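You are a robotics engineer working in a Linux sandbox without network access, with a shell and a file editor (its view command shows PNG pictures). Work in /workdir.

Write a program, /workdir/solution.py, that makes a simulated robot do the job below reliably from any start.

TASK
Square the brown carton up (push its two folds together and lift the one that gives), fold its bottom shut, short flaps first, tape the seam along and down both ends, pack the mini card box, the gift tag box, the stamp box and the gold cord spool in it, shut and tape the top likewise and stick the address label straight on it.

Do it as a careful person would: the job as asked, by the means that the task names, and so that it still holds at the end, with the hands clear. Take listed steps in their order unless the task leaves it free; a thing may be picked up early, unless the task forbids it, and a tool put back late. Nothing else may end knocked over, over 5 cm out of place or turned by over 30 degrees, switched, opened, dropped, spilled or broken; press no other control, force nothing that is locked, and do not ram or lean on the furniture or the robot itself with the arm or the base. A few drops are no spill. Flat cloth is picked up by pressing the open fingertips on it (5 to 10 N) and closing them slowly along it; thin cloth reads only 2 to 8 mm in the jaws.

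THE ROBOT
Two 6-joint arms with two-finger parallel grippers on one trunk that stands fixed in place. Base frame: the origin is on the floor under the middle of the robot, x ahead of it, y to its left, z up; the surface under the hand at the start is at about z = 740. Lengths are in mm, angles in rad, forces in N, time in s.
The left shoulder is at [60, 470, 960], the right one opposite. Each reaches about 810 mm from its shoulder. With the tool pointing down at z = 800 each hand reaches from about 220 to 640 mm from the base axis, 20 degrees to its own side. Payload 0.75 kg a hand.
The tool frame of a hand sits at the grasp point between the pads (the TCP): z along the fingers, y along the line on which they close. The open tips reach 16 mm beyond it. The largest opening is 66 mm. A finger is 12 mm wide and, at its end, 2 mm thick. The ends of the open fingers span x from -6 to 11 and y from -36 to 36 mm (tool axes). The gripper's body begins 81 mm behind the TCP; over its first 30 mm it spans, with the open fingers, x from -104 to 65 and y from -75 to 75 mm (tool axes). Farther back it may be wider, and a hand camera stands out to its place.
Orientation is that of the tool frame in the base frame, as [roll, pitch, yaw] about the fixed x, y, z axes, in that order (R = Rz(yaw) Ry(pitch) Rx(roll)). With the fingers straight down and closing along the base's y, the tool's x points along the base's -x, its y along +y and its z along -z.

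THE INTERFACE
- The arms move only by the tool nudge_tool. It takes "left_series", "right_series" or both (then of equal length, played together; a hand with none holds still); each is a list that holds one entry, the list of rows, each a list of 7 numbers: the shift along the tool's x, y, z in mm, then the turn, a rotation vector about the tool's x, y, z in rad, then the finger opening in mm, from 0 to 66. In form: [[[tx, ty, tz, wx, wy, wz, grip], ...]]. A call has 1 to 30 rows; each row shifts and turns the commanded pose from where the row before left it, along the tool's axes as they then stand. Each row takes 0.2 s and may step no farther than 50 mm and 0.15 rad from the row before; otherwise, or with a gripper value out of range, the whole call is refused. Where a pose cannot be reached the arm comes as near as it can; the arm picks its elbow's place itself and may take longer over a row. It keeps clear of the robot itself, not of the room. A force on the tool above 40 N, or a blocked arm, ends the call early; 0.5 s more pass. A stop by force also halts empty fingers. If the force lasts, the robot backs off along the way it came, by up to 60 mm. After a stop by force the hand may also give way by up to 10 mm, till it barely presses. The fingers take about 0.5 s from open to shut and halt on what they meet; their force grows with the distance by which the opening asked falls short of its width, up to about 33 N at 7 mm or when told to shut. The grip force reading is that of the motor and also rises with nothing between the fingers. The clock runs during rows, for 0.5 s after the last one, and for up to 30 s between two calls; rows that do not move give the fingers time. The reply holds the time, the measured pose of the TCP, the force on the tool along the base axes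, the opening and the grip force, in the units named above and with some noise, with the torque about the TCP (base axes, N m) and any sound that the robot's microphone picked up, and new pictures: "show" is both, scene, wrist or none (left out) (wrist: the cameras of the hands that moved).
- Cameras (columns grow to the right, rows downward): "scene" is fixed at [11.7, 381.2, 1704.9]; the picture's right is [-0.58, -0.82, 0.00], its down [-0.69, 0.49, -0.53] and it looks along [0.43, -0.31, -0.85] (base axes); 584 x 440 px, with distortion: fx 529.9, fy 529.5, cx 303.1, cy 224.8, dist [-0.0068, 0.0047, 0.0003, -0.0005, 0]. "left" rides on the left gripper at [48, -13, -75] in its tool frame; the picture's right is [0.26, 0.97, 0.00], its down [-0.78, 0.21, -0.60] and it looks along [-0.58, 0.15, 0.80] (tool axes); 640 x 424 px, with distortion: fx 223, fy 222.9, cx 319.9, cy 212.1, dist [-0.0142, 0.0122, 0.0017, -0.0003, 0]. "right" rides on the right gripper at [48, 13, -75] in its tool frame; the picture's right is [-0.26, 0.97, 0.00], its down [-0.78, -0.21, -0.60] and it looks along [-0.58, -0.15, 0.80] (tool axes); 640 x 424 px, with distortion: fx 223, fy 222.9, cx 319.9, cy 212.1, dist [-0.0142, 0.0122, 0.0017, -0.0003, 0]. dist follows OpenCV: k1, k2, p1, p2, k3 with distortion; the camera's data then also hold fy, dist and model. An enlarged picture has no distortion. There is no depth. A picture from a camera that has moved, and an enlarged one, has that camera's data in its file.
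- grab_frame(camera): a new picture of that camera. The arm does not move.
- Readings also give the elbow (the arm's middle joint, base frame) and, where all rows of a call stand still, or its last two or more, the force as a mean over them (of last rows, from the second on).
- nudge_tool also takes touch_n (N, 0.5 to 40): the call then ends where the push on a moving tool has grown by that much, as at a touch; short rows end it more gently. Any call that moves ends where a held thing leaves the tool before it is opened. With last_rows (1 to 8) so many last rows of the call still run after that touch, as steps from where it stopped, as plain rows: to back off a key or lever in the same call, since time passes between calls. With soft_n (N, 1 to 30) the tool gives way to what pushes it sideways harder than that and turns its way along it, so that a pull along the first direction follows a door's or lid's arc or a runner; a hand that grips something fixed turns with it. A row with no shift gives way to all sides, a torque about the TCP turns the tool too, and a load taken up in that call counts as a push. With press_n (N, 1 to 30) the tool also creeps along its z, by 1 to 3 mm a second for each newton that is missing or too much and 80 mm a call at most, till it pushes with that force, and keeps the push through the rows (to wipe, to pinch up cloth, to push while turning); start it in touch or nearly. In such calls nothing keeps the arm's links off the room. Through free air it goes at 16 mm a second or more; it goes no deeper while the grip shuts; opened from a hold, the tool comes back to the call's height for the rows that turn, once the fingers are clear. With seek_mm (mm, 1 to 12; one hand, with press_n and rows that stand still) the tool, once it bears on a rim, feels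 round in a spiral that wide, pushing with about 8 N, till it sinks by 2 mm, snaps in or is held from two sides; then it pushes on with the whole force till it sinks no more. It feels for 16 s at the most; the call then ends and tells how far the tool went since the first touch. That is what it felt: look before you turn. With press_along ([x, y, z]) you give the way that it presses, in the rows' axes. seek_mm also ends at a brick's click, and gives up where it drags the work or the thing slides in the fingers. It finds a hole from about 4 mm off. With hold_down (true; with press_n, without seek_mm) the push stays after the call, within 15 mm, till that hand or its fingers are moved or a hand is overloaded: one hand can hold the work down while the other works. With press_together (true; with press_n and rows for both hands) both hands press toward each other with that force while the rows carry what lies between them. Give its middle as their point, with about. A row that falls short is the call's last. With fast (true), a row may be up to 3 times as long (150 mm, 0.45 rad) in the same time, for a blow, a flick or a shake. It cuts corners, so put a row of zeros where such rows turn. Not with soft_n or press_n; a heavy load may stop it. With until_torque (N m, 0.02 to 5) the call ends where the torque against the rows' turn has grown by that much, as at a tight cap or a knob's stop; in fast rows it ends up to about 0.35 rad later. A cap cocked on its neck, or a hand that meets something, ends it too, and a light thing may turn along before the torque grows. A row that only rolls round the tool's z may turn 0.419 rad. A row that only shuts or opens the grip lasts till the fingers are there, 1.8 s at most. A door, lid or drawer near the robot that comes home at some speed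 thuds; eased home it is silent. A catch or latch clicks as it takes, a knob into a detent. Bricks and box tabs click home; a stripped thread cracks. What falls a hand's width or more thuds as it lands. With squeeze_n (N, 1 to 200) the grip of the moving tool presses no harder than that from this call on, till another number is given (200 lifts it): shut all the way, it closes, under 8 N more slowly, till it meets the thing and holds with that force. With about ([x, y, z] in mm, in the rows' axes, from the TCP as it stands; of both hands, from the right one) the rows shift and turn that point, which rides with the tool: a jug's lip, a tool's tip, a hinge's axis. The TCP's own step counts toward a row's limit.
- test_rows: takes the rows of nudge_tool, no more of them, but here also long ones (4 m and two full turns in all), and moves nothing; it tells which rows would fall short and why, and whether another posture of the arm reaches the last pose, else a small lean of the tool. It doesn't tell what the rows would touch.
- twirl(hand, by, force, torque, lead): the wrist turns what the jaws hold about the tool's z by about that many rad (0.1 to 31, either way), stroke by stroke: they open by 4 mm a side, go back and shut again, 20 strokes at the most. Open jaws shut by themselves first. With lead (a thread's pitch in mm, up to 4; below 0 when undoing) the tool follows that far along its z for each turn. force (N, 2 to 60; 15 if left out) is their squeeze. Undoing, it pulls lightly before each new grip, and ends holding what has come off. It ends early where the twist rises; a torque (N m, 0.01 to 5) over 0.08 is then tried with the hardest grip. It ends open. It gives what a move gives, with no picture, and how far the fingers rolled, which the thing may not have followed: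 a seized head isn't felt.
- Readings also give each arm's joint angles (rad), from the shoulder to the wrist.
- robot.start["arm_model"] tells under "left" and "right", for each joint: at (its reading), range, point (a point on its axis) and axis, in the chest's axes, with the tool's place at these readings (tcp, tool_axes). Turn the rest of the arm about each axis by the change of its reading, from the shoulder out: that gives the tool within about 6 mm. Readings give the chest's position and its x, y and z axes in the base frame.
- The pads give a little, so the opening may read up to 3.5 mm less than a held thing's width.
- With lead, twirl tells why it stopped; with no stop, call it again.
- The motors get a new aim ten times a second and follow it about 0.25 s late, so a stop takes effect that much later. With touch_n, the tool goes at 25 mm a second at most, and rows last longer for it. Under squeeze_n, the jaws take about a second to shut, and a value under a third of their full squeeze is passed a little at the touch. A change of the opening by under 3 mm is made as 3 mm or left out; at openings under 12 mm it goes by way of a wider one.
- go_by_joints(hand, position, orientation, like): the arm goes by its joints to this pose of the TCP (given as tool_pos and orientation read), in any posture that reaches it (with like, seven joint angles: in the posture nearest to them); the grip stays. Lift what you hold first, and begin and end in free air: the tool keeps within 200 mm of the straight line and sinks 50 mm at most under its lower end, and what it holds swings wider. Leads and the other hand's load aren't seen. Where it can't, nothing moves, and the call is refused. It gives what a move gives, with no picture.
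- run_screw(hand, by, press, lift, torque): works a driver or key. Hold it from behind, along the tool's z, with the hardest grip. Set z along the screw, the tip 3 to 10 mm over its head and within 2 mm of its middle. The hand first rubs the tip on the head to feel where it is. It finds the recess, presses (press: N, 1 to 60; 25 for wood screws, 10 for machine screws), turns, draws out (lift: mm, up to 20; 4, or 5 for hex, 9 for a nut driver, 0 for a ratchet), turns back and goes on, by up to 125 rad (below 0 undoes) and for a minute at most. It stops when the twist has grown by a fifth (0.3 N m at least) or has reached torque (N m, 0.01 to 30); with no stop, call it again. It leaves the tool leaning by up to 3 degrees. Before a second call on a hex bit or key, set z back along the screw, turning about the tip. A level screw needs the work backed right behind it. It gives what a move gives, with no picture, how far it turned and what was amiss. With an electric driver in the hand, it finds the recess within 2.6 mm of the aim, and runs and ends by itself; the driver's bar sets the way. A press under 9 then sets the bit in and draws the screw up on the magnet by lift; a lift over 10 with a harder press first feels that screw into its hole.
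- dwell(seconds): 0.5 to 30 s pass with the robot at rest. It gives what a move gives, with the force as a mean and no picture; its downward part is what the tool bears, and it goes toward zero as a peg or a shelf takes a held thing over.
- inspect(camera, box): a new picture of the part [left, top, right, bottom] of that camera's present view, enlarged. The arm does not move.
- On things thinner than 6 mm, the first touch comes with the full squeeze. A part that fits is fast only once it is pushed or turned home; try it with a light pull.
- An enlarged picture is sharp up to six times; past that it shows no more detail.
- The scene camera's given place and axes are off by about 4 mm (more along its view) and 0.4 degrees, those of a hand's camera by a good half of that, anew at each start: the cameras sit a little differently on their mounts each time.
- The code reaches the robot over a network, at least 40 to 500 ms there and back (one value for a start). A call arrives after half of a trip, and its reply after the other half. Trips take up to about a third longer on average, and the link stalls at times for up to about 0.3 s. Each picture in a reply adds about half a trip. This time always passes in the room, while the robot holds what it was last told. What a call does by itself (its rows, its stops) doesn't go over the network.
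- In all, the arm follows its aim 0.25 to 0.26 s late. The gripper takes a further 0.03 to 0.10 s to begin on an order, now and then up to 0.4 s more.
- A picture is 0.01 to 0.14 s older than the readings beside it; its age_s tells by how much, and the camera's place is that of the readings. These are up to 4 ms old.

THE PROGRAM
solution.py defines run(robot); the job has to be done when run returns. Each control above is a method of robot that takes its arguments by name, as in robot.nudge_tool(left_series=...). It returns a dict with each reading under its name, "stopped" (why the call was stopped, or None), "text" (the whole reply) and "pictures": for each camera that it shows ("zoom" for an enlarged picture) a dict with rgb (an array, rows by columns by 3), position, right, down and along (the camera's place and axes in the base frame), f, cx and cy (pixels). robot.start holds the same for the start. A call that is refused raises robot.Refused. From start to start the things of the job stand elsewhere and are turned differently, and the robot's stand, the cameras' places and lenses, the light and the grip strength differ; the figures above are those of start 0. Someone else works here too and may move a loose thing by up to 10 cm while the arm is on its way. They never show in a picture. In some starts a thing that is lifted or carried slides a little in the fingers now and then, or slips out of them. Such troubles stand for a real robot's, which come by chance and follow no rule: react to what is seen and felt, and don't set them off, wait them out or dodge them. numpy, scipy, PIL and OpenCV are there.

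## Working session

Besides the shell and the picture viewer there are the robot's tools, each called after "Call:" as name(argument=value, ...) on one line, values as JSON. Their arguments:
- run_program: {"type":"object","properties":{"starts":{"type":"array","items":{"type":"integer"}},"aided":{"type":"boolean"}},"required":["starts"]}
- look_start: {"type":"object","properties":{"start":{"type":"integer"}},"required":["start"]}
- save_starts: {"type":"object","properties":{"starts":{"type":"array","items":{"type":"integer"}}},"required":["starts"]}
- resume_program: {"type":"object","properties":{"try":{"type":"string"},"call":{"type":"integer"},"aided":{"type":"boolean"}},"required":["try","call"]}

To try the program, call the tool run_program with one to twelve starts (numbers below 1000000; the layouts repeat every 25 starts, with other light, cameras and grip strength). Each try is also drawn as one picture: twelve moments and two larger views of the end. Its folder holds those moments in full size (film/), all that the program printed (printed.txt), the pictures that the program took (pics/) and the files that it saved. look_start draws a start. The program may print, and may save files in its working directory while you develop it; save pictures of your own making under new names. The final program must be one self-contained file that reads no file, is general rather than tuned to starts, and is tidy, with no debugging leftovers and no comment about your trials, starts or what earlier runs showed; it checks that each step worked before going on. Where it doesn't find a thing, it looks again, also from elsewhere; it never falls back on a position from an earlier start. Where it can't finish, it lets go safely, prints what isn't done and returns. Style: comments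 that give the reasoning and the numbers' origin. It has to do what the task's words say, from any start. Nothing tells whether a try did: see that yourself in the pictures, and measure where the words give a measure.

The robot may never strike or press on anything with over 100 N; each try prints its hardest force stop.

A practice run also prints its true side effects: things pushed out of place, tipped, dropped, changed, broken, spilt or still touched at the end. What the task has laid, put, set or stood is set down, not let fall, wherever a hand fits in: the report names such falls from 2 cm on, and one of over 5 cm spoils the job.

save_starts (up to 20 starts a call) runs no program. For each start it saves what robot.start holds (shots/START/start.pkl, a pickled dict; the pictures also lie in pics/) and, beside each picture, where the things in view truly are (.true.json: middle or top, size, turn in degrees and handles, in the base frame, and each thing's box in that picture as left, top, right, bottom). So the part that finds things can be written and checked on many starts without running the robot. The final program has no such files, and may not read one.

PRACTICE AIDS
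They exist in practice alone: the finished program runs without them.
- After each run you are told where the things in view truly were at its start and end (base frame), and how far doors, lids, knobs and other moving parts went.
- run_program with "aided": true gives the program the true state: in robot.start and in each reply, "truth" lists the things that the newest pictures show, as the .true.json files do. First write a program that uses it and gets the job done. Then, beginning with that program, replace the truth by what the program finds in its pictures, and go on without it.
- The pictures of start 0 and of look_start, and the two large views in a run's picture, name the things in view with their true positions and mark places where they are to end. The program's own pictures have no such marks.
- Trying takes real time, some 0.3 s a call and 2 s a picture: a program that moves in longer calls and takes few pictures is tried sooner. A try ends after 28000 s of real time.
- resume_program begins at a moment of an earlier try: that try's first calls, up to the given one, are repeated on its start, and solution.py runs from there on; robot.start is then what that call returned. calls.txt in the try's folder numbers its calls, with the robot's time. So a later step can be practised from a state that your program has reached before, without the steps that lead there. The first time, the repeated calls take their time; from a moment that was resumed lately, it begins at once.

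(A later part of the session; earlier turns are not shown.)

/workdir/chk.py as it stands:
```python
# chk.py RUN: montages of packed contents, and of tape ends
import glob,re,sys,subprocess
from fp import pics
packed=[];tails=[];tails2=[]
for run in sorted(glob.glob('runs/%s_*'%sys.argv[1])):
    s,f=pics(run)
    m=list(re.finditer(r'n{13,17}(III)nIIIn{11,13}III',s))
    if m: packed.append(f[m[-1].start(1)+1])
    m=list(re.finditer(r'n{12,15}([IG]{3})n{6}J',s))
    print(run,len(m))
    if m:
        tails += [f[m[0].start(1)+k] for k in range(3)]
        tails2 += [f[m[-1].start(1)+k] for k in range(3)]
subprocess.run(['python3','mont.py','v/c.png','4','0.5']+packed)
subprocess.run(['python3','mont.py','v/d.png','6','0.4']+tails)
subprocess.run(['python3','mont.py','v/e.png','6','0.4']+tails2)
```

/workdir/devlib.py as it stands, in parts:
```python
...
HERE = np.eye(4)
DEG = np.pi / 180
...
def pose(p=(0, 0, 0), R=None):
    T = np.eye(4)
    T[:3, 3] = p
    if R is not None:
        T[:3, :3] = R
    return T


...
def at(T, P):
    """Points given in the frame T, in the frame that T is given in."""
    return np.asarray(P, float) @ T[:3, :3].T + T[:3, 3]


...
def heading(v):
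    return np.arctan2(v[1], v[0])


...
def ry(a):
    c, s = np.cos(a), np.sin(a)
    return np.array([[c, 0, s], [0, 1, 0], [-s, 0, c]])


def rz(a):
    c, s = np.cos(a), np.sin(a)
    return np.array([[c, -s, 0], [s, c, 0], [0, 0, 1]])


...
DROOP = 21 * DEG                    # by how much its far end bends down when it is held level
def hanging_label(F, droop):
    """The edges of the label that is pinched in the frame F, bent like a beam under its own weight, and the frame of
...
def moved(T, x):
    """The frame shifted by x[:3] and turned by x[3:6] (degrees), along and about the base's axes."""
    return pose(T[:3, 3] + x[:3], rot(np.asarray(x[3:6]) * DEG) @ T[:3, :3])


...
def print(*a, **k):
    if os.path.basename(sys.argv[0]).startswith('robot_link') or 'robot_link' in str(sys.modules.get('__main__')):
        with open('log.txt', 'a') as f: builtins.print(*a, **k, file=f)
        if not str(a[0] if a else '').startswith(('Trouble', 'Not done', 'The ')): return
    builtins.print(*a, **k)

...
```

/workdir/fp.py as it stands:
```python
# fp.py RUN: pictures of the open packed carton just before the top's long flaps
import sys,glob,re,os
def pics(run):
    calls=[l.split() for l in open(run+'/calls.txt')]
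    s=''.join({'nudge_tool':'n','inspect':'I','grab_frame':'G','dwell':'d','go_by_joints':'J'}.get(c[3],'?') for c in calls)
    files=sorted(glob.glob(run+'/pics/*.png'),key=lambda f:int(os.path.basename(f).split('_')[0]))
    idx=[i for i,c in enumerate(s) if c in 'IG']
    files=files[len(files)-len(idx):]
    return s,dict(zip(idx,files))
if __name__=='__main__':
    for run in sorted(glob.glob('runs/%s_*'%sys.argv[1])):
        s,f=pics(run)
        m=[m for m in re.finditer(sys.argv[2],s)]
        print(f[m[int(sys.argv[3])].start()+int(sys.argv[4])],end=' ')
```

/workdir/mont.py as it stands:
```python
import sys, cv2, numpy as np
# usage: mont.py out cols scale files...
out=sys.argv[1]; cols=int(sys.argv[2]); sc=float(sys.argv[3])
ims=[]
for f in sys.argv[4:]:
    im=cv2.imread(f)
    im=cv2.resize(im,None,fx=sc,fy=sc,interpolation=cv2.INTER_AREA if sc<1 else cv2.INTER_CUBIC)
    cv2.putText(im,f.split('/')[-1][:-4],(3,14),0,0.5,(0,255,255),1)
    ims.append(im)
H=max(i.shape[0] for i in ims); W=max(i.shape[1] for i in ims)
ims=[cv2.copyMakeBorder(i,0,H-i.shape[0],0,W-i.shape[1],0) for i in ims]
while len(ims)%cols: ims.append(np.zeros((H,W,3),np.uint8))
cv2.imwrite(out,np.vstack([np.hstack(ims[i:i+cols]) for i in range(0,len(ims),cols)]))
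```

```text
truly, at the start (base frame, mm): brown carton middle [448.0, 137.0, 742.0], turned -86.0 degrees; mini card box middle [540.0, 370.0, 761.0], turned -104.0 degrees; brown carton inside top [403.0, 134.0, 823.0], turned -86.0 degrees; gift tag box middle [452.0, 391.0, 758.0], turned -109.0 degrees; stamp box middle [381.0, 461.0, 759.0], turned -102.0 degrees; gold cord spool middle [354.0, 370.0, 761.0], turned 74.0 degrees; address label middle [376.0, -417.0, 815.0], turned -117.0 degrees; brown carton back bottom flap middle [368.0, -29.0, 751.0], turned to 0.0 degrees (shut 90.0, open 0.0); brown carton back wall middle [459.0, -22.0, 751.0], turned to 178.0 degrees (shut 90.0, open 0.0); brown carton front bottom flap middle [356.0, 131.0, 742.0], turned to 0.0 degrees (shut 90.0, open 0.0); brown carton left bottom flap middle [358.0, 161.0, 748.0], turned to 0.0 degrees (shut 90.0, open 0.0); brown carton left wall middle [445.0, 167.0, 748.0], turned to 2.0 degrees (shut 90.0, open 0.0); brown carton back top flap middle [550.0, -16.0, 751.0], turned to 0.0 degrees (shut 90.0, open 0.0); goods tray middle [453.0, 395.0, 745.0], turned -106.0 degrees; red tape gun middle [462.0, -221.0, 769.0], turned -3.0 degrees; brown carton front top flap middle [539.0, 144.0, 742.0], turned to 0.0 degrees (shut 90.0, open 0.0)
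truly, at the end (base frame, mm): brown carton middle [462.0, 58.0, 792.0], turned -36.0 degrees; address label middle [392.0, -44.0, 845.0], turned 54.0 degrees; brown carton left top flap middle [360.0, 32.0, 839.0], turned to 89.9 degrees (shut 90.0, open 0.0); brown carton back top flap middle [395.0, -46.0, 843.0], turned to 90.2 degrees (shut 90.0, open 0.0); brown carton front top flap middle [438.0, 25.0, 843.0], turned to 90.2 degrees (shut 90.0, open 0.0); brown carton right top flap middle [474.0, -53.0, 839.0], turned to 89.9 degrees (shut 90.0, open 0.0); brown carton back wall middle [371.0, -79.0, 792.0], turned to 92.3 degrees (shut 90.0, open 0.0); brown carton left wall middle [326.0, 55.0, 792.0], turned to 87.7 degrees (shut 90.0, open 0.0); red tape gun middle [469.0, -227.0, 769.0], turned -3.0 degrees; brown carton right wall middle [507.0, -76.0, 792.0], turned to 87.7 degrees (shut 90.0, open 0.0); brown carton left bottom flap middle [360.0, 32.0, 745.0], turned to 89.7 degrees (shut 90.0, open 0.0); label feeder middle [399.0, -429.0, 777.0], turned -117.0 degrees; goods tray middle [453.0, 395.0, 745.0], turned -106.0 degrees
truly, parts that move: brown carton back bottom flap turns from 90 (shut) to 0 (open) degrees: 0 at the start, -40.1 to 90.4 on the way, 90 at the end; brown carton back wall turns from 90 (shut) to 0 (open) degrees: 178 at the start, 45 to 178 on the way, 92.3 at the end; brown carton front bottom flap turns from 90 (shut) to 0 (open) degrees: 0 at the start, -49 to 90.4 on the way, 90 at the end; brown carton left bottom flap turns from 90 (shut) to 0 (open) degrees: 0 at the start, 0 to 151.7 on the way, 89.7 at the end; brown carton left wall turns from 90 (shut) to 0 (open) degrees: 2 at the start, 2 to 135 on the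 way, 87.7 at the end; brown carton back top flap turns from 90 (shut) to 0 (open) degrees: 0 at the start, -48.6 to 90.3 on the way, 90.2 at the end; brown carton front top flap turns from 90 (shut) to 0 (open) degrees: 0 at the start, -41.7 to 90.3 on the way, 90.2 at the end; brown carton left top flap turns from 90 (shut) to 0 (open) degrees: 0 at the start, 0 to 109.8 on the way, 89.9 at the end
The carton is packed, taped and labelled; the label is 0.3 degrees off the seam.

start 369: the program ran to its end; ended at 1504 s after 743 calls; force stops 0; side effects: none; picture: runs/131_start369/film.png
truly, at the start (base frame, mm): brown carton middle [466.0, 109.0, 742.0], turned -95.0 degrees; mini card box middle [595.0, 383.0, 761.0], turned -100.0 degrees; brown carton inside top [422.0, 113.0, 823.0], turned -95.0 degrees; gift tag box middle [506.0, 397.0, 758.0], turned -105.0 degrees; stamp box middle [430.0, 462.0, 759.0], turned -98.0 degrees; gold cord spool middle [410.0, 370.0, 761.0], turned 78.0 degrees; address label middle [435.0, -397.0, 815.0], turned -89.0 degrees; brown carton back bottom flap middle [361.0, -42.0, 751.0], turned to 0.0 degrees (shut 90.0, open 0.0); brown carton back wall middle [452.0, -50.0, 751.0], turned to 178.0 degrees (shut 90.0, open 0.0); goods tray middle [507.0, 402.0, 745.0], turned -102.0 degrees; brown carton front bottom flap middle [375.0, 117.0, 742.0], turned to 0.0 degrees (shut 90.0, open 0.0); brown carton left bottom flap middle [382.0, 147.0, 748.0], turned to 0.0 degrees (shut 90.0, open 0.0); brown carton left wall middle [469.0, 139.0, 748.0], turned to 2.0 degrees (shut 90.0, open 0.0); brown carton back top flap middle [543.0, -58.0, 751.0], turned to 0.0 degrees (shut 90.0, open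 0.0); red tape gun middle [478.0, -239.0, 769.0], turned 3.0 degrees; brown carton front top flap middle [557.0, 101.0, 742.0], turned to 0.0 degrees (shut 90.0, open 0.0)
truly, at the end (base frame, mm): brown carton middle [479.0, 57.0, 792.0], turned -36.0 degrees; address label middle [409.0, -42.0, 845.0], turned 54.0 degrees; brown carton left top flap middle [377.0, 32.0, 839.0], turned to 89.9 degrees (shut 90.0, open 0.0); brown carton back top flap middle [412.0, -46.0, 843.0], turned to 90.2 degrees (shut 90.0, open 0.0); brown carton front top flap middle [455.0, 24.0, 843.0], turned to 90.2 degrees (shut 90.0, open 0.0); brown carton left wall middle [343.0, 55.0, 792.0], turned to 87.6 degrees (shut 90.0, open 0.0); brown carton back wall middle [388.0, -79.0, 792.0], turned to 92.4 degrees (shut 90.0, open 0.0); brown carton right top flap middle [490.0, -55.0, 837.0], turned to 93.6 degrees (shut 90.0, open 0.0); red tape gun middle [492.0, -243.0, 769.0], turned 0.0 degrees; brown carton right wall middle [524.0, -77.0, 792.0], turned to 87.6 degrees (shut 90.0, open 0.0); label feeder middle [461.0, -397.0, 777.0], turned -89.0 degrees; goods tray middle [507.0, 402.0, 745.0], turned -102.0 degrees
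truly, parts that move: brown carton back bottom flap turns from 90 (shut) to 0 (open) degrees: 0 at the start, -41 to 90.4 on the way, 90 at the end; brown carton back wall turns from 90 (shut) to 0 (open) degrees: 178 at the start, 45 to 178 on the way, 92.4 at the end; brown carton front bottom flap turns from 90 (shut) to 0 (open) degrees: 0 at the start, -49.1 to 90.3 on the way, 90 at the end; brown carton left bottom flap turns from 90 (shut) to 0 (open) degrees: 0 at the start, 0 to 151.4 on the way, 89.7 at the end; brown carton left wall turns from 90 (shut) to 0 (open) degrees: 2 at the start, 2 to 135 on the way, 87.6 at the end; brown carton back top flap turns from 90 (shut) to 0 (open) degrees: 0 at the start, -48.3 to 90.4 on the way, 90.2 at the end; brown carton front top flap turns from 90 (shut) to 0 (open) degrees: 0 at the start, -41.3 to 90.4 on the way, 90.2 at the end; brown carton left top flap turns from 90 (shut) to 0 (open) degrees: 0 at the start, 0 to 109.8 on the way, 89.9 at the end
The carton is packed, taped and labelled; the label is 0.1 degrees off the seam.

start 370: the program ran to its end; ended at 1616 s after 726 calls; force stops 0; side effects: none; picture: runs/131_start370/film.png
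truly, at the start (base frame, mm): brown carton middle [432.0, 30.0, 742.0], turned -90.0 degrees; mini card box middle [505.0, 285.0, 761.0], turned -86.0 degrees; brown carton inside top [387.0, 30.0, 823.0], turned -90.0 degrees; gift tag box middle [416.0, 277.0, 758.0], turned -91.0 degrees; stamp box middle [326.0, 322.0, 759.0], turned -84.0 degrees; gold cord spool middle [329.0, 227.0, 761.0], turned 92.0 degrees; address label middle [346.0, -517.0, 815.0], turned -98.0 degrees; goods tray middle [415.0, 282.0, 745.0], turned -88.0 degrees; brown carton back bottom flap middle [340.0, -129.0, 751.0], turned to 0.0 degrees (shut 90.0, open 0.0); brown carton front bottom flap middle [341.0, 30.0, 742.0], turned to 0.0 degrees (shut 90.0, open 0.0); brown carton left bottom flap middle [345.0, 60.0, 748.0], turned to 0.0 degrees (shut 90.0, open 0.0); brown carton back wall middle [431.0, -130.0, 751.0], turned to 178.0 degrees (shut 90.0, open 0.0); brown carton left wall middle [432.0, 60.0, 748.0], turned to 2.0 degrees (shut 90.0, open 0.0); brown carton left top flap middle [520.0, 59.0, 748.0], turned to 0.0 degrees (shut 90.0, open 0.0); brown carton back top flap middle [522.0, -131.0, 751.0], turned to 0.0 degrees (shut 90.0, open 0.0); brown carton front top flap middle [523.0, 29.0, 742.0], turned to 0.0 degrees (shut 90.0, open 0.0)
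truly, at the end (base frame, mm): brown carton middle [468.0, 62.0, 792.0], turned -35.0 degrees; address label middle [403.0, -39.0, 845.0], turned 55.0 degrees; brown carton left top flap middle [366.0, 35.0, 839.0], turned to 89.9 degrees (shut 90.0, open 0.0); brown carton back top flap middle [403.0, -42.0, 843.0], turned to 90.2 degrees (shut 90.0, open 0.0); brown carton front top flap middle [445.0, 29.0, 843.0], turned to 90.2 degrees (shut 90.0, open 0.0); brown carton left wall middle [332.0, 57.0, 792.0], turned to 87.7 degrees (shut 90.0, open 0.0); brown carton back wall middle [379.0, -76.0, 792.0], turned to 92.3 degrees (shut 90.0, open 0.0); brown carton right top flap middle [481.0, -49.0, 836.0], turned to 94.1 degrees (shut 90.0, open 0.0); red tape gun middle [428.0, -309.0, 769.0], turned -12.0 degrees; goods tray middle [415.0, 282.0, 745.0], turned -88.0 degrees; brown carton right wall middle [515.0, -71.0, 792.0], turned to 87.7 degrees (shut 90.0, open 0.0); label feeder middle [371.0, -521.0, 777.0], turned -98.0 degrees
truly, parts that move: brown carton back bottom flap turns from 90 (shut) to 0 (open) degrees: 0 at the start, -41.6 to 90.4 on the way, 90 at the end; brown carton front bottom flap turns from 90 (shut) to 0 (open) degrees: 0 at the start, -48.2 to 90.3 on the way, 90 at the end; brown carton left bottom flap turns from 90 (shut) to 0 (open) degrees: 0 at the start, 0 to 151.3 on the way, 89.7 at the end; brown carton back wall turns from 90 (shut) to 0 (open) degrees: 178 at the start, 45 to 178 on the way, 92.3 at the end; brown carton left wall turns from 90 (shut) to 0 (open) degrees: 2 at the start, 2 to 135 on the way, 87.7 at the end; brown carton left top flap turns from 90 (shut) to 0 (open) degrees: 0 at the start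, 0 to 109.8 on the way, 89.9 at the end; brown carton back top flap turns from 90 (shut) to 0 (open) degrees: 0 at the start, -48.6 to 90.4 on the way, 90.2 at the end; brown carton front top flap turns from 90 (shut) to 0 (open) degrees: 0 at the start, -40.8 to 90.4 on the way, 90.2 at the end
The carton is packed, taped and labelled; the label is 0.0 degrees off the seam.

start 371: the program ran to its end; ended at 1416 s after 825 calls; force stops 0; side effects: none; picture: runs/131_start371/film.png
truly, at the start (base frame, mm): brown carton middle [399.0, 60.0, 742.0], turned -84.0 degrees; mini card box middle [480.0, 320.0, 761.0], turned -90.0 degrees; brown carton inside top [355.0, 55.0, 823.0], turned -84.0 degrees; gift tag box middle [390.0, 318.0, 758.0], turned -95.0 degrees; stamp box middle [304.0, 370.0, 759.0], turned -88.0 degrees; gold cord spool middle [300.0, 275.0, 761.0], turned 88.0 degrees; address label middle [347.0, -482.0, 815.0], turned -93.0 degrees; goods tray middle [390.0, 323.0, 745.0], turned -92.0 degrees; brown carton left wall middle [396.0, 90.0, 748.0], turned to 2.0 degrees (shut 90.0, open 0.0); brown carton left bottom flap middle [309.0, 81.0, 748.0], turned to 0.0 degrees (shut 90.0, open 0.0); brown carton front bottom flap middle [308.0, 50.0, 742.0], turned to 0.0 degrees (shut 90.0, open 0.0); brown carton left top flap middle [483.0, 98.0, 748.0], turned to 0.0 degrees (shut 90.0, open 0.0); brown carton back bottom flap middle [325.0, -109.0, 751.0], turned to 0.0 degrees (shut 90.0, open 0.0); brown carton right bottom flap middle [332.0, -138.0, 745.0], turned to -0.0 degrees (shut 90.0, open 0.0); brown carton front top flap middle [490.0, 69.0, 742.0], turned to 0.0 degrees (shut 90.0, open 0.0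); brown carton back wall middle [415.0, -100.0, 751.0], turned to 178.0 degrees (shut 90.0, open 0.0)
truly, at the end (base frame, mm): brown carton middle [476.0, 56.0, 792.0], turned -37.0 degrees; address label middle [403.0, -43.0, 845.0], turned -128.0 degrees; brown carton left top flap middle [373.0, 33.0, 839.0], turned to 89.9 degrees (shut 90.0, open 0.0); brown carton back top flap middle [407.0, -46.0, 843.0], turned to 90.2 degrees (shut 90.0, open 0.0); brown carton front top flap middle [452.0, 23.0, 843.0], turned to 90.2 degrees (shut 90.0, open 0.0); brown carton right top flap middle [485.0, -55.0, 839.0], turned to 89.9 degrees (shut 90.0, open 0.0); brown carton left wall middle [340.0, 56.0, 792.0], turned to 87.7 degrees (shut 90.0, open 0.0); brown carton back wall middle [383.0, -79.0, 792.0], turned to 92.3 degrees (shut 90.0, open 0.0); red tape gun middle [444.0, -279.0, 769.0], turned 17.0 degrees; brown carton right wall middle [519.0, -79.0, 792.0], turned to 87.7 degrees (shut 90.0, open 0.0); goods tray middle [390.0, 323.0, 745.0], turned -92.0 degrees; label feeder middle [373.0, -484.0, 777.0], turned -93.0 degrees
truly, parts that move: brown carton left wall turns from 90 (shut) to 0 (open) degrees: 2 at the start, 2 to 135 on the way, 87.7 at the end; brown carton left bottom flap turns from 90 (shut) to 0 (open) degrees: 0 at the start, 0 to 151.6 on the way, 89.7 at the end; brown carton front bottom flap turns from 90 (shut) to 0 (open) degrees: 0 at the start, -48.7 to 90.4 on the way, 90 at the end; brown carton left top flap turns from 90 (shut) to 0 (open) degrees: 0 at the start, 0 to 109.6 on the way, 89.9 at the end; brown carton back bottom flap turns from 90 (shut) to 0 (open) degrees: 0 at the start, -43.5 to 90.4 on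 the way, 90 at the end; brown carton right bottom flap turns from 90 (shut) to 0 (open) degrees: -0 at the start, -0.1 to 154 on the way, 89.7 at the end; brown carton front top flap turns from 90 (shut) to 0 (open) degrees: 0 at the start, -42 to 90.3 on the way, 90.2 at the end; brown carton back wall turns from 90 (shut) to 0 (open) degrees: 178 at the start, 45 to 178 on the way, 92.3 at the end
A move ended early: stopped in row 15 (right hand): the held thing left the tool; the commanded pose is now the measured one.
Trouble: a move did not run through.
A move ended early: stopped in row 14 (right hand): the held thing left the tool; the commanded pose is now the measured one.
Trouble: a move did not run through.
A move ended early: stopped in row 4 (left hand): the held thing left the tool; the commanded pose is now the measured one.
Trouble: a move did not run through.
The carton is packed, taped and labelled; the label is 0.8 degrees off the seam.

start 372: the program ran to its end; ended at 1309 s after 751 calls; force stops 0; side effects: none; picture: runs/131_start372/film.png
truly, at the start (base frame, mm): brown carton middle [499.0, 164.0, 742.0], turned -103.0 degrees; mini card box middle [587.0, 410.0, 761.0], turned -89.0 degrees; brown carton inside top [456.0, 174.0, 823.0], turned -103.0 degrees; gift tag box middle [497.0, 407.0, 758.0], turned -94.0 degrees; stamp box middle [409.0, 456.0, 759.0], turned -87.0 degrees; gold cord spool middle [408.0, 361.0, 761.0], turned 89.0 degrees; address label middle [452.0, -427.0, 815.0], turned -104.0 degrees; brown carton back bottom flap middle [374.0, 29.0, 751.0], turned to 0.0 degrees (shut 90.0, open 0.0); brown carton back wall middle [463.0, 8.0, 751.0], turned to 178.0 degrees (shut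 90.0, open 0.0); brown carton front bottom flap middle [410.0, 185.0, 742.0], turned to 0.0 degrees (shut 90.0, open 0.0); brown carton back top flap middle [552.0, -12.0, 751.0], turned to 0.0 degrees (shut 90.0, open 0.0); brown carton left bottom flap middle [421.0, 213.0, 748.0], turned to 0.0 degrees (shut 90.0, open 0.0); goods tray middle [497.0, 412.0, 745.0], turned -91.0 degrees; brown carton left wall middle [506.0, 193.0, 748.0], turned to 2.0 degrees (shut 90.0, open 0.0); brown carton front top flap middle [588.0, 143.0, 742.0], turned to 0.0 degrees (shut 90.0, open 0.0); brown carton left top flap middle [591.0, 174.0, 748.0], turned to 0.0 degrees (shut 90.0, open 0.0)
truly, at the end (base frame, mm): brown carton middle [473.0, 54.0, 792.0], turned -37.0 degrees; address label middle [402.0, -46.0, 845.0], turned 54.0 degrees; brown carton left top flap middle [370.0, 30.0, 839.0], turned to 90.0 degrees (shut 90.0, open 0.0); brown carton back top flap middle [405.0, -49.0, 843.0], turned to 90.3 degrees (shut 90.0, open 0.0); brown carton front top flap middle [448.0, 21.0, 843.0], turned to 90.2 degrees (shut 90.0, open 0.0); brown carton right top flap middle [483.0, -57.0, 837.0], turned to 92.9 degrees (shut 90.0, open 0.0); brown carton back wall middle [380.0, -81.0, 792.0], turned to 92.4 degrees (shut 90.0, open 0.0); brown carton left wall middle [337.0, 53.0, 792.0], turned to 87.6 degrees (shut 90.0, open 0.0); brown carton right wall middle [516.0, -80.0, 792.0], turned to 87.6 degrees (shut 90.0, open 0.0); brown carton left bottom flap middle [370.0, 30.0, 745.0], turned to 89.7 degrees (shut 90.0, open 0.0); red tape gun middle [525.0, -252.0, 769.0], turned -15.0 degrees; label feeder middle [477.0, -433.0, 777.0], turned -104.0 degrees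; goods tray middle [497.0, 412.0, 745.0], turned -91.0 degrees
truly, parts that move: brown carton back bottom flap turns from 90 (shut) to 0 (open) degrees: 0 at the start, -42.7 to 90.4 on the way, 90 at the end; brown carton back wall turns from 90 (shut) to 0 (open) degrees: 178 at the start, 45 to 178 on the way, 92.4 at the end; brown carton front bottom flap turns from 90 (shut) to 0 (open) degrees: 0 at the start, -48.8 to 90.4 on the way, 90 at the end; brown carton back top flap turns from 90 (shut) to 0 (open) degrees: 0 at the start, -48.4 to 90.4 on the way, 90.3 at the end; brown carton left bottom flap turns from 90 (shut) to 0 (open) degrees: 0 at the start, 0 to 151.8 on the way, 89.7 at the end; brown carton left wall turns from 90 (shut) to 0 (open) degrees: 2 at the start, 2 to 135 on the way, 87.6 at the end; brown carton front top flap turns from 90 (shut) to 0 (open) degrees: 0 at the start, -47.5 to 90.4 on the way, 90.2 at the end; brown carton left top flap turns from 90 (shut) to 0 (open) degrees: 0 at the start, 0 to 109.7 on the way, 90 at the end
Trouble: the stamp box has moved.
The carton is packed, taped and labelled; the label is 0.2 degrees off the seam.

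start 373: the program ran to its end; ended at 1284 s after 736 calls; force stops 0; side effects: none; picture: runs/131_start373/film.png
truly, at the start (base frame, mm): brown carton middle [477.0, 130.0, 742.0], turned -94.0 degrees; mini card box middle [588.0, 386.0, 761.0], turned -96.0 degrees; brown carton inside top [433.0, 133.0, 823.0], turned -94.0 degrees; gift tag box middle [498.0, 393.0, 758.0], turned -101.0 degrees; stamp box middle [417.0, 452.0, 759.0], turned -94.0 degrees; gold cord spool middle [404.0, 358.0, 761.0], turned 82.0 degrees; address label middle [422.0, -430.0, 815.0], turned -71.0 degrees; label feeder middle [446.0, -422.0, 777.0], turned -71.0 degrees; goods tray middle [499.0, 398.0, 745.0], turned -98.0 degrees; brown carton left bottom flap middle [393.0, 166.0, 748.0], turned to 0.0 degrees (shut 90.0, open 0.0); brown carton left wall middle [480.0, 160.0, 748.0], turned to 2.0 degrees (shut 90.0, open 0.0); red t-shirt middle [688.0, -568.0, 779.0], its own corners (two of the hem, then the upper outer ends) [[674.0, -535.0, 746.0], [660.0, -558.0, 746.0], [705.0, -643.0, 745.0], [621.0, -469.0, 745.0]], the middle of its top edge [719.0, -516.0, 745.0], 20% lying open; brown carton front bottom flap middle [386.0, 137.0, 742.0], turned to 0.0 degrees (shut 90.0, open 0.0); shirt basket middle [683.0, -568.0, 765.0], turned -90.0 degrees; brown carton left top flap middle [567.0, 153.0, 748.0], turned to 0.0 degrees (shut 90.0, open 0.0); brown carton front top flap middle [569.0, 123.0, 742.0], turned to 0.0 degrees (shut 90.0, open 0.0)
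truly, at the end (base frame, mm): brown carton middle [471.0, 63.0, 792.0], turned -36.0 degrees; address label middle [403.0, -39.0, 845.0], turned -126.0 degrees; brown carton left top flap middle [369.0, 38.0, 839.0], turned to 89.9 degrees (shut 90.0, open 0.0); brown carton back top flap middle [404.0, -40.0, 843.0], turned to 90.2 degrees (shut 90.0, open 0.0); brown carton front top flap middle [447.0, 30.0, 843.0], turned to 90.2 degrees (shut 90.0, open 0.0); brown carton right top flap middle [482.0, -48.0, 839.0], turned to 90.0 degrees (shut 90.0, open 0.0); brown carton back wall middle [380.0, -73.0, 792.0], turned to 92.4 degrees (shut 90.0, open 0.0); brown carton left wall middle [335.0, 61.0, 792.0], turned to 87.6 degrees (shut 90.0, open 0.0); red tape gun middle [494.0, -223.0, 769.0], turned -7.0 degrees; brown carton right wall middle [516.0, -71.0, 792.0], turned to 87.6 degrees (shut 90.0, open 0.0); label feeder middle [446.0, -422.0, 777.0], turned -71.0 degrees; goods tray middle [499.0, 398.0, 745.0], turned -98.0 degrees
truly, parts that move: brown carton left bottom flap turns from 90 (shut) to 0 (open) degrees: 0 at the start, 0 to 151.9 on the way, 89.7 at the end; brown carton left wall turns from 90 (shut) to 0 (open) degrees: 2 at the start, 2 to 135 on the way, 87.6 at the end; brown carton front bottom flap turns from 90 (shut) to 0 (open) degrees: 0 at the start, -48.2 to 90.5 on the way, 90 at the end; brown carton left top flap turns from 90 (shut) to 0 (open) degrees: 0 at the start, 0 to 109.7 on the way, 89.9 at the end; brown carton front top flap turns from 90 (shut) to 0 (open) degrees: 0 at the start, -40.8 to 90.3 on the way, 90.2 at the end; brown carton back bottom flap turns from 90 (shut) to 0 (open) degrees: 0 at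 the start, -41.1 to 90.4 on the way, 90 at the end; brown carton back wall turns from 90 (shut) to 0 (open) degrees: 178 at the start, 45 to 178 on the way, 92.4 at the end; brown carton back top flap turns from 90 (shut) to 0 (open) degrees: 0 at the start, -47.6 to 90.3 on the way, 90.2 at the end
The carton is packed, taped and labelled; the label is 0.1 degrees off the seam.

start 374: the program ran to its end; ended at 1282 s after 728 calls; force stops 0; side effects: none; picture: runs/131_start374/film.png
truly, at the start (base frame, mm): brown carton middle [464.0, 185.0, 742.0], turned -104.0 degrees; mini card box middle [605.0, 472.0, 761.0], turned -76.0 degrees; brown carton inside top [421.0, 196.0, 823.0], turned -104.0 degrees; gift tag box middle [518.0, 448.0, 758.0], turned -81.0 degrees; stamp box middle [422.0, 476.0, 759.0], turned -74.0 degrees; gold cord spool middle [442.0, 383.0, 761.0], turned 102.0 degrees; address label middle [426.0, -382.0, 815.0], turned -79.0 degrees; brown carton back bottom flap middle [336.0, 52.0, 751.0], turned to 0.0 degrees (shut 90.0, open 0.0); brown carton right bottom flap middle [333.0, 22.0, 745.0], turned to -0.0 degrees (shut 90.0, open 0.0); brown carton back wall middle [425.0, 30.0, 751.0], turned to 178.0 degrees (shut 90.0, open 0.0); brown carton right wall middle [417.0, 0.0, 745.0], turned to 2.0 degrees (shut 90.0, open 0.0); goods tray middle [517.0, 453.0, 745.0], turned -78.0 degrees; brown carton front bottom flap middle [375.0, 207.0, 742.0], turned to 0.0 degrees (shut 90.0, open 0.0); brown carton right top flap middle [502.0, -21.0, 745.0], turned to -0.0 degrees (shut 90.0, open 0.0); brown carton back top flap middle [513.0, 7.0, 751.0], turned to 0.0 degrees (shut 90.0, open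 0.0); brown carton left bottom flap middle [387.0, 235.0, 748.0], turned to 0.0 degrees (shut 90.0, open 0.0)
truly, at the end (base frame, mm): brown carton middle [441.0, 76.0, 792.0], turned -35.0 degrees; address label middle [374.0, -25.0, 845.0], turned -126.0 degrees; brown carton left top flap middle [339.0, 50.0, 839.0], turned to 89.9 degrees (shut 90.0, open 0.0); brown carton back top flap middle [375.0, -28.0, 843.0], turned to 90.2 degrees (shut 90.0, open 0.0); brown carton front top flap middle [417.0, 43.0, 843.0], turned to 90.2 degrees (shut 90.0, open 0.0); brown carton right top flap middle [453.0, -35.0, 839.0], turned to 89.9 degrees (shut 90.0, open 0.0); brown carton back wall middle [351.0, -61.0, 792.0], turned to 92.4 degrees (shut 90.0, open 0.0); brown carton left wall middle [305.0, 72.0, 792.0], turned to 87.6 degrees (shut 90.0, open 0.0); brown carton right wall middle [487.0, -57.0, 792.0], turned to 87.6 degrees (shut 90.0, open 0.0); label feeder middle [452.0, -376.0, 777.0], turned -79.0 degrees; red tape gun middle [518.0, -192.0, 769.0], turned -9.0 degrees; brown carton right bottom flap middle [453.0, -35.0, 745.0], turned to 89.7 degrees (shut 90.0, open 0.0)
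truly, parts that move: brown carton back bottom flap turns from 90 (shut) to 0 (open) degrees: 0 at the start, -39.6 to 90.3 on the way, 90 at the end; brown carton right bottom flap turns from 90 (shut) to 0 (open) degrees: -0 at the start, -0.1 to 153.7 on the way, 89.7 at the end; brown carton back wall turns from 90 (shut) to 0 (open) degrees: 178 at the start, 45 to 178 on the way, 92.4 at the end; brown carton right wall turns from 90 (shut) to 0 (open) degrees: 2 at the start, 2 to 135 on the way, 87.6 at the end; brown carton front bottom flap turns from 90 (shut) to 0 (open) degrees: 0 at the start, -49.4 to 90.3 on the way, 90 at the end; brown carton right top flap turns from 90 (shut) to 0 (open) degrees: -0 at the start, -0 to 150.3 on the way, 89.9 at the end; brown carton back top flap turns from 90 (shut) to 0 (open) degrees: 0 at the start, -48.1 to 90.4 on the way, 90.2 at the end; brown carton left bottom flap turns from 90 (shut) to 0 (open) degrees: 0 at the start, 0 to 151.3 on the way, 89.7 at the end
The carton is packed, taped and labelled; the label is 0.1 degrees off the seam.

start 375: the program ran to its end; ended at 1295 s after 748 calls; force stops 0; side effects: none; picture: runs/131_start375/film.png
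truly, at the start (base frame, mm): brown carton middle [409.0, 135.0, 742.0], turned -105.0 degrees; mini card box middle [572.0, 436.0, 761.0], turned -72.0 degrees; brown carton inside top [365.0, 146.0, 823.0], turned -105.0 degrees; gift tag box middle [487.0, 406.0, 758.0], turned -77.0 degrees; stamp box middle [389.0, 427.0, 759.0], turned -70.0 degrees; gold cord spool middle [416.0, 336.0, 761.0], turned 106.0 degrees; address label middle [396.0, -424.0, 815.0], turned -85.0 degrees; brown carton back bottom flap middle [280.0, 3.0, 751.0], turned to 0.0 degrees (shut 90.0, open 0.0); brown carton back wall middle [368.0, -20.0, 751.0], turned to 178.0 degrees (shut 90.0, open 0.0); brown carton front bottom flap middle [320.0, 158.0, 742.0], turned to 0.0 degrees (shut 90.0, open 0.0); brown carton left bottom flap middle [331.0, 186.0, 748.0], turned to 0.0 degrees (shut 90.0, open 0.0); brown carton back top flap middle [457.0, -43.0, 751.0], turned to 0.0 degrees (shut 90.0, open 0.0); brown carton left wall middle [416.0, 164.0, 748.0], turned to 2.0 degrees (shut 90.0, open 0.0); brown carton front top flap middle [497.0, 112.0, 742.0], turned to 0.0 degrees (shut 90.0, open 0.0); brown carton left top flap middle [501.0, 142.0, 748.0], turned to 0.0 degrees (shut 90.0, open 0.0); goods tray middle [486.0, 411.0, 745.0], turned -74.0 degrees
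truly, at the end (base frame, mm): brown carton middle [471.0, 65.0, 792.0], turned -36.0 degrees; address label middle [407.0, -35.0, 845.0], turned -127.0 degrees; brown carton left top flap middle [369.0, 40.0, 839.0], turned to 89.9 degrees (shut 90.0, open 0.0); brown carton back top flap middle [404.0, -38.0, 843.0], turned to 90.2 degrees (shut 90.0, open 0.0); brown carton front top flap middle [447.0, 32.0, 843.0], turned to 90.2 degrees (shut 90.0, open 0.0); brown carton right top flap middle [482.0, -46.0, 839.0], turned to 89.9 degrees (shut 90.0, open 0.0); brown carton left wall middle [335.0, 63.0, 792.0], turned to 87.6 degrees (shut 90.0, open 0.0); brown carton back wall middle [380.0, -71.0, 792.0], turned to 92.4 degrees (shut 90.0, open 0.0); red tape gun middle [491.0, -232.0, 769.0], turned -14.0 degrees; brown carton right wall middle [516.0, -69.0, 792.0], turned to 87.6 degrees (shut 90.0, open 0.0); brown carton left bottom flap middle [369.0, 40.0, 745.0], turned to 89.7 degrees (shut 90.0, open 0.0); label feeder middle [422.0, -422.0, 777.0], turned -85.0 degrees; goods tray middle [486.0, 411.0, 745.0], turned -73.0 degrees
truly, parts that move: brown carton back bottom flap turns from 90 (shut) to 0 (open) degrees: 0 at the start, -41.5 to 90.4 on the way, 90 at the end; brown carton back wall turns from 90 (shut) to 0 (open) degrees: 178 at the start, 45 to 178 on the way, 92.4 at the end; brown carton front bottom flap turns from 90 (shut) to 0 (open) degrees: 0 at the start, -48.7 to 90.4 on the way, 90 at the end; brown carton left bottom flap turns from 90 (shut) to 0 (open) degrees: 0 at the start, 0 to 151.6 on the way, 89.7 at the end; brown carton back top flap turns from 90 (shut) to 0 (open) degrees: 0 at the start, -48.6 to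 90.3 on the way, 90.2 at the end; brown carton left wall turns from 90 (shut) to 0 (open) degrees: 2 at the start, 2 to 135 on the way, 87.6 at the end; brown carton front top flap turns from 90 (shut) to 0 (open) degrees: 0 at the start, -48 to 90.3 on the way, 90.2 at the end; brown carton left top flap turns from 90 (shut) to 0 (open) degrees: 0 at the start, 0 to 109.8 on the way, 89.9 at the end
Trouble: the stamp box has moved.
The carton is packed, taped and labelled; the label is 0.4 degrees off the seam.

start 376: the program ran to its end; ended at 1378 s after 755 calls; force stops 0; side effects: none; picture: runs/131_start376/film.png
truly, at the start (base frame, mm): brown carton middle [378.0, 127.0, 742.0], turned -97.0 degrees; mini card box middle [526.0, 371.0, 761.0], turned -96.0 degrees; brown carton inside top [334.0, 132.0, 823.0], turned -97.0 degrees; gift tag box middle [436.0, 378.0, 758.0], turned -101.0 degrees; stamp box middle [355.0, 438.0, 759.0], turned -94.0 degrees; gold cord spool middle [342.0, 344.0, 761.0], turned 82.0 degrees; address label middle [331.0, -429.0, 815.0], turned -70.0 degrees; brown carton back bottom flap middle [267.0, -20.0, 751.0], turned to 0.0 degrees (shut 90.0, open 0.0); brown carton back wall middle [358.0, -32.0, 751.0], turned to 178.0 degrees (shut 90.0, open 0.0); brown carton right bottom flap middle [267.0, -51.0, 745.0], turned to -0.0 degrees (shut 90.0, open 0.0); goods tray middle [437.0, 383.0, 745.0], turned -98.0 degrees; brown carton right wall middle [354.0, -62.0, 745.0], turned to 2.0 degrees (shut 90.0, open 0.0); brown carton left bottom flap middle [295.0, 168.0, 748.0], turned to 0.0 degrees (shut 90.0, open 0.0); brown carton front bottom flap middle [287.0, 138.0, 742.0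], turned to 0.0 degrees (shut 90.0, open 0.0); brown carton left wall middle [382.0, 157.0, 748.0], turned to 2.0 degrees (shut 90.0, open 0.0); brown carton back top flap middle [448.0, -44.0, 751.0], turned to 0.0 degrees (shut 90.0, open 0.0)
truly, at the end (base frame, mm): brown carton middle [466.0, 72.0, 792.0], turned -37.0 degrees; address label middle [399.0, -29.0, 845.0], turned -127.0 degrees; brown carton left top flap middle [364.0, 48.0, 839.0], turned to 89.9 degrees (shut 90.0, open 0.0); brown carton back top flap middle [399.0, -31.0, 843.0], turned to 90.2 degrees (shut 90.0, open 0.0); brown carton front top flap middle [442.0, 39.0, 843.0], turned to 90.2 degrees (shut 90.0, open 0.0); brown carton right top flap middle [477.0, -40.0, 839.0], turned to 89.9 degrees (shut 90.0, open 0.0); brown carton back wall middle [374.0, -64.0, 792.0], turned to 92.4 degrees (shut 90.0, open 0.0); brown carton left wall middle [330.0, 70.0, 792.0], turned to 87.6 degrees (shut 90.0, open 0.0); red tape gun middle [433.0, -228.0, 769.0], turned 1.0 degrees; brown carton right wall middle [510.0, -63.0, 792.0], turned to 87.6 degrees (shut 90.0, open 0.0); label feeder middle [355.0, -420.0, 777.0], turned -70.0 degrees; goods tray middle [437.0, 383.0, 745.0], turned -98.0 degrees
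truly, parts that move: brown carton back bottom flap turns from 90 (shut) to 0 (open) degrees: 0 at the start, -41.3 to 90.4 on the way, 90 at the end; brown carton back wall turns from 90 (shut) to 0 (open) degrees: 178 at the start, 45 to 178 on the way, 92.4 at the end; brown carton right bottom flap turns from 90 (shut) to 0 (open) degrees: -0 at the start, -0.1 to 154 on the way, 89.7 at the end; brown carton right wall turns from 90 (shut) to 0 (open) degrees: 2 at the start, 2 to 135 on the way, 87.6 at the end; brown carton left bottom flap turns from 90 (shut) to 0 (open) degrees: 0 at the start, 0 to 151.1 on the way, 89.7 at the end; brown carton front bottom flap turns from 90 (shut) to 0 (open) degrees: 0 at the start, -48.4 to 90.4 on the way, 90 at the end; brown carton left wall turns from 90 (shut) to 0 (open) degrees: 2 at the start, 2 to 135 on the way, 87.6 at the end; brown carton back top flap turns from 90 (shut) to 0 (open) degrees: 0 at the start, -48.6 to 90.3 on the way, 90.2 at the end
Trouble: the gift tag box is not in the hand.
The carton is packed, taped and labelled; the label is 0.6 degrees off the seam.
```

```bash
cd /workdir && python3 - <<'E'
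from devlib import *
import builtins; print=builtins.print
F=pose(R=ry(30*DEG)); droop=DROOP*np.cos(30*DEG)
hang=lambda x: hanging_label(F@moved(HERE,x),droop+x[6]*DEG)[1]
def corr(x):
    x=np.array(x); w,e=hang(0*x),hang(x); E=pose(w[:3,3],rz(heading(w[:3,1])-heading(e[:3,1])))@pose(-e[:3,3])
    m=np.array([48,0,0.]); return round(heading(E[:3,0])/DEG,1),(at(E,m)-m).round(1)
print('good fit (resumed)', corr([3.2,2.5,1.6,0,-4.4,-0.1,2.7]))
print('354, old', corr([3,-0.7,9.8,-8.3,-3.7,1.2,-2.5])); print('354, new', corr([3,-0.7,9.8,0,-3.7,1.2,-2.5]))
E
python3 mont.py v/b.png 4 0.5 $(for r in runs/131_*; do ls $r/pics/*.png | sort -V | tail -2 | head -1; done); python3 chk.py 131 | tr '\n' ' '
python3 mont.py v/f.png 4 0.5 $(for r in runs/131_*; do ls $r/pics/*.png | sort -V | tail -3 | head -1; done)
python3 - <<'E'
from fp import pics
print(pics('runs/131_start371')[0]); print(pics('runs/131_start376')[0])
E
```

```text
good fit (resumed) (np.float64(0.1), array([-6.3, -2.4, -2.9]))
354, old (np.float64(-5.0), array([-13.8,   4.5, -14.4]))
354, new (np.float64(-1.1), array([-14. ,  -0.7, -14.4]))
runs/131_start365 2 runs/131_start366 2 runs/131_start367 2 runs/131_start368 2 runs/131_start369 2 runs/131_start370 2 runs/131_start371 1 runs/131_start372 2 runs/131_start373 2 runs/131_start374 2 runs/131_start375 2 runs/131_start376 2 JJGndIIIndIIndIIIndIIndIIndIInnIIInnIIInnIIInnIInnIGnnIInnIIInGGInnnnnnIIInIIInnnnnnnnnnnnGIInnIIInnIIInnnnnnnnIIInIIInnnnnnnnIIInIGInnnnnnnnnnIIInIIInnnnnnnnnnnnnnnIIInIIInnnnnnnnnnnnnnnIIInIIInnnnnnnnIIInIIInnnnnnnnnIGInnnnnnIIInnIInGIInnnnnGIInJnInnnnnnJJnnGGInJnnIIInnIInGIInnnnnGIInJnInnnnnnnJJnnGGInJnnIIInnIInGIInnnnnnnGIInJnInnnnnnnnnnnIGInIGInnnnnnIGInnnnnnnIGInnnnnnnnIGInnnnnnnnnnnnIIInnnnnnnJnnIIInIIInnnnnnnnIIInIIInnnnnnnnIIInIIInnnnnnnnIIInnIIInnnnnnnnnnIIInnIInInnnnnJJnGIInnIIInnIInInnnnnnnnnnnnnnGIInnnnnIInnIInInnnnnnGIInnnnGInnIInInnnnnnnnnnnnnnIIInnnnnIInnIInInnnnnnnGIInnnnnGInIIInnnnnnnnnnnnnnIIInIIInnnnnnnnnnnnIIInIIInnnnnnnnIIInGIInnnnnnnIGInnnnnnIIInnIInGIInnnnnGIInJnInnnnnnnnnIGInIGInnnnnnnnIGInnnnnnnnnIGInnnnnnnnnIGInnnnnnnnnnnnnIIInnnnnnJnnIIInnIInnnIInnnnnnnnnnnIIIIInnnnnnnnnnIIInnnnnnnnnIII
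JJGndIIIndIIndIIIndIIndIIndIInnIIInnIIInnIIInnIInnIGnnIInnIIInGIInnnnnnIIInnGIInnnnnnnnnnnnGIInnnIIInnIIInnnnnnnnIIInIIInnnnnnnnIIInGIInnnnnnnnnnIIInIIInnnnnnnnnnnnnnnIIInIIInnnnnnnnnnnnnnnIIInIIInnnnnnnnIIInIIInnnnnnnnnIGInnnnnnIIInnIInGIInnnnnnGIInJnInnnnnnnnnnnIGInIGInnnnnnnIGInnnnnnnIGInnnnnnnnnIGInnnnnnnnnnnnIGInnnnnnJnnIIInIIInnnnnnnnIIInIIInnnnnnnnIIInIIInnnnnnnnIIInIIInnnnnnnnnnIIInnIInInnnnnnnnnnnnIIInnnnnIInnIInInnnnnnGIInnIIInnIInnIInInnnnnnnnnnnnGIInnnnnGInnIInInnnnnnnnnnnnIIInnnnnIInnIInInnnnnnnnGIInnnnnGInIIInnnnnnnnnnnnnnnIIInIIInnnnnnnnnnnnIIInIIInnnnnnnnIIInGIInnnnnnnIGInnnnnnIIInnIInGIInnnnnnGIInJnInnnnnnnnnnnnIGInIGInnnnnnnnIGInnnnnnnIGInnnnnnnnIGInnnnnnnnnnnnnIIInnnnnnJnnIIInnIInnnnnIInnnnnnnnnnnIIIIInnnnnnnnnnIIInnnnnnnnnIII
```

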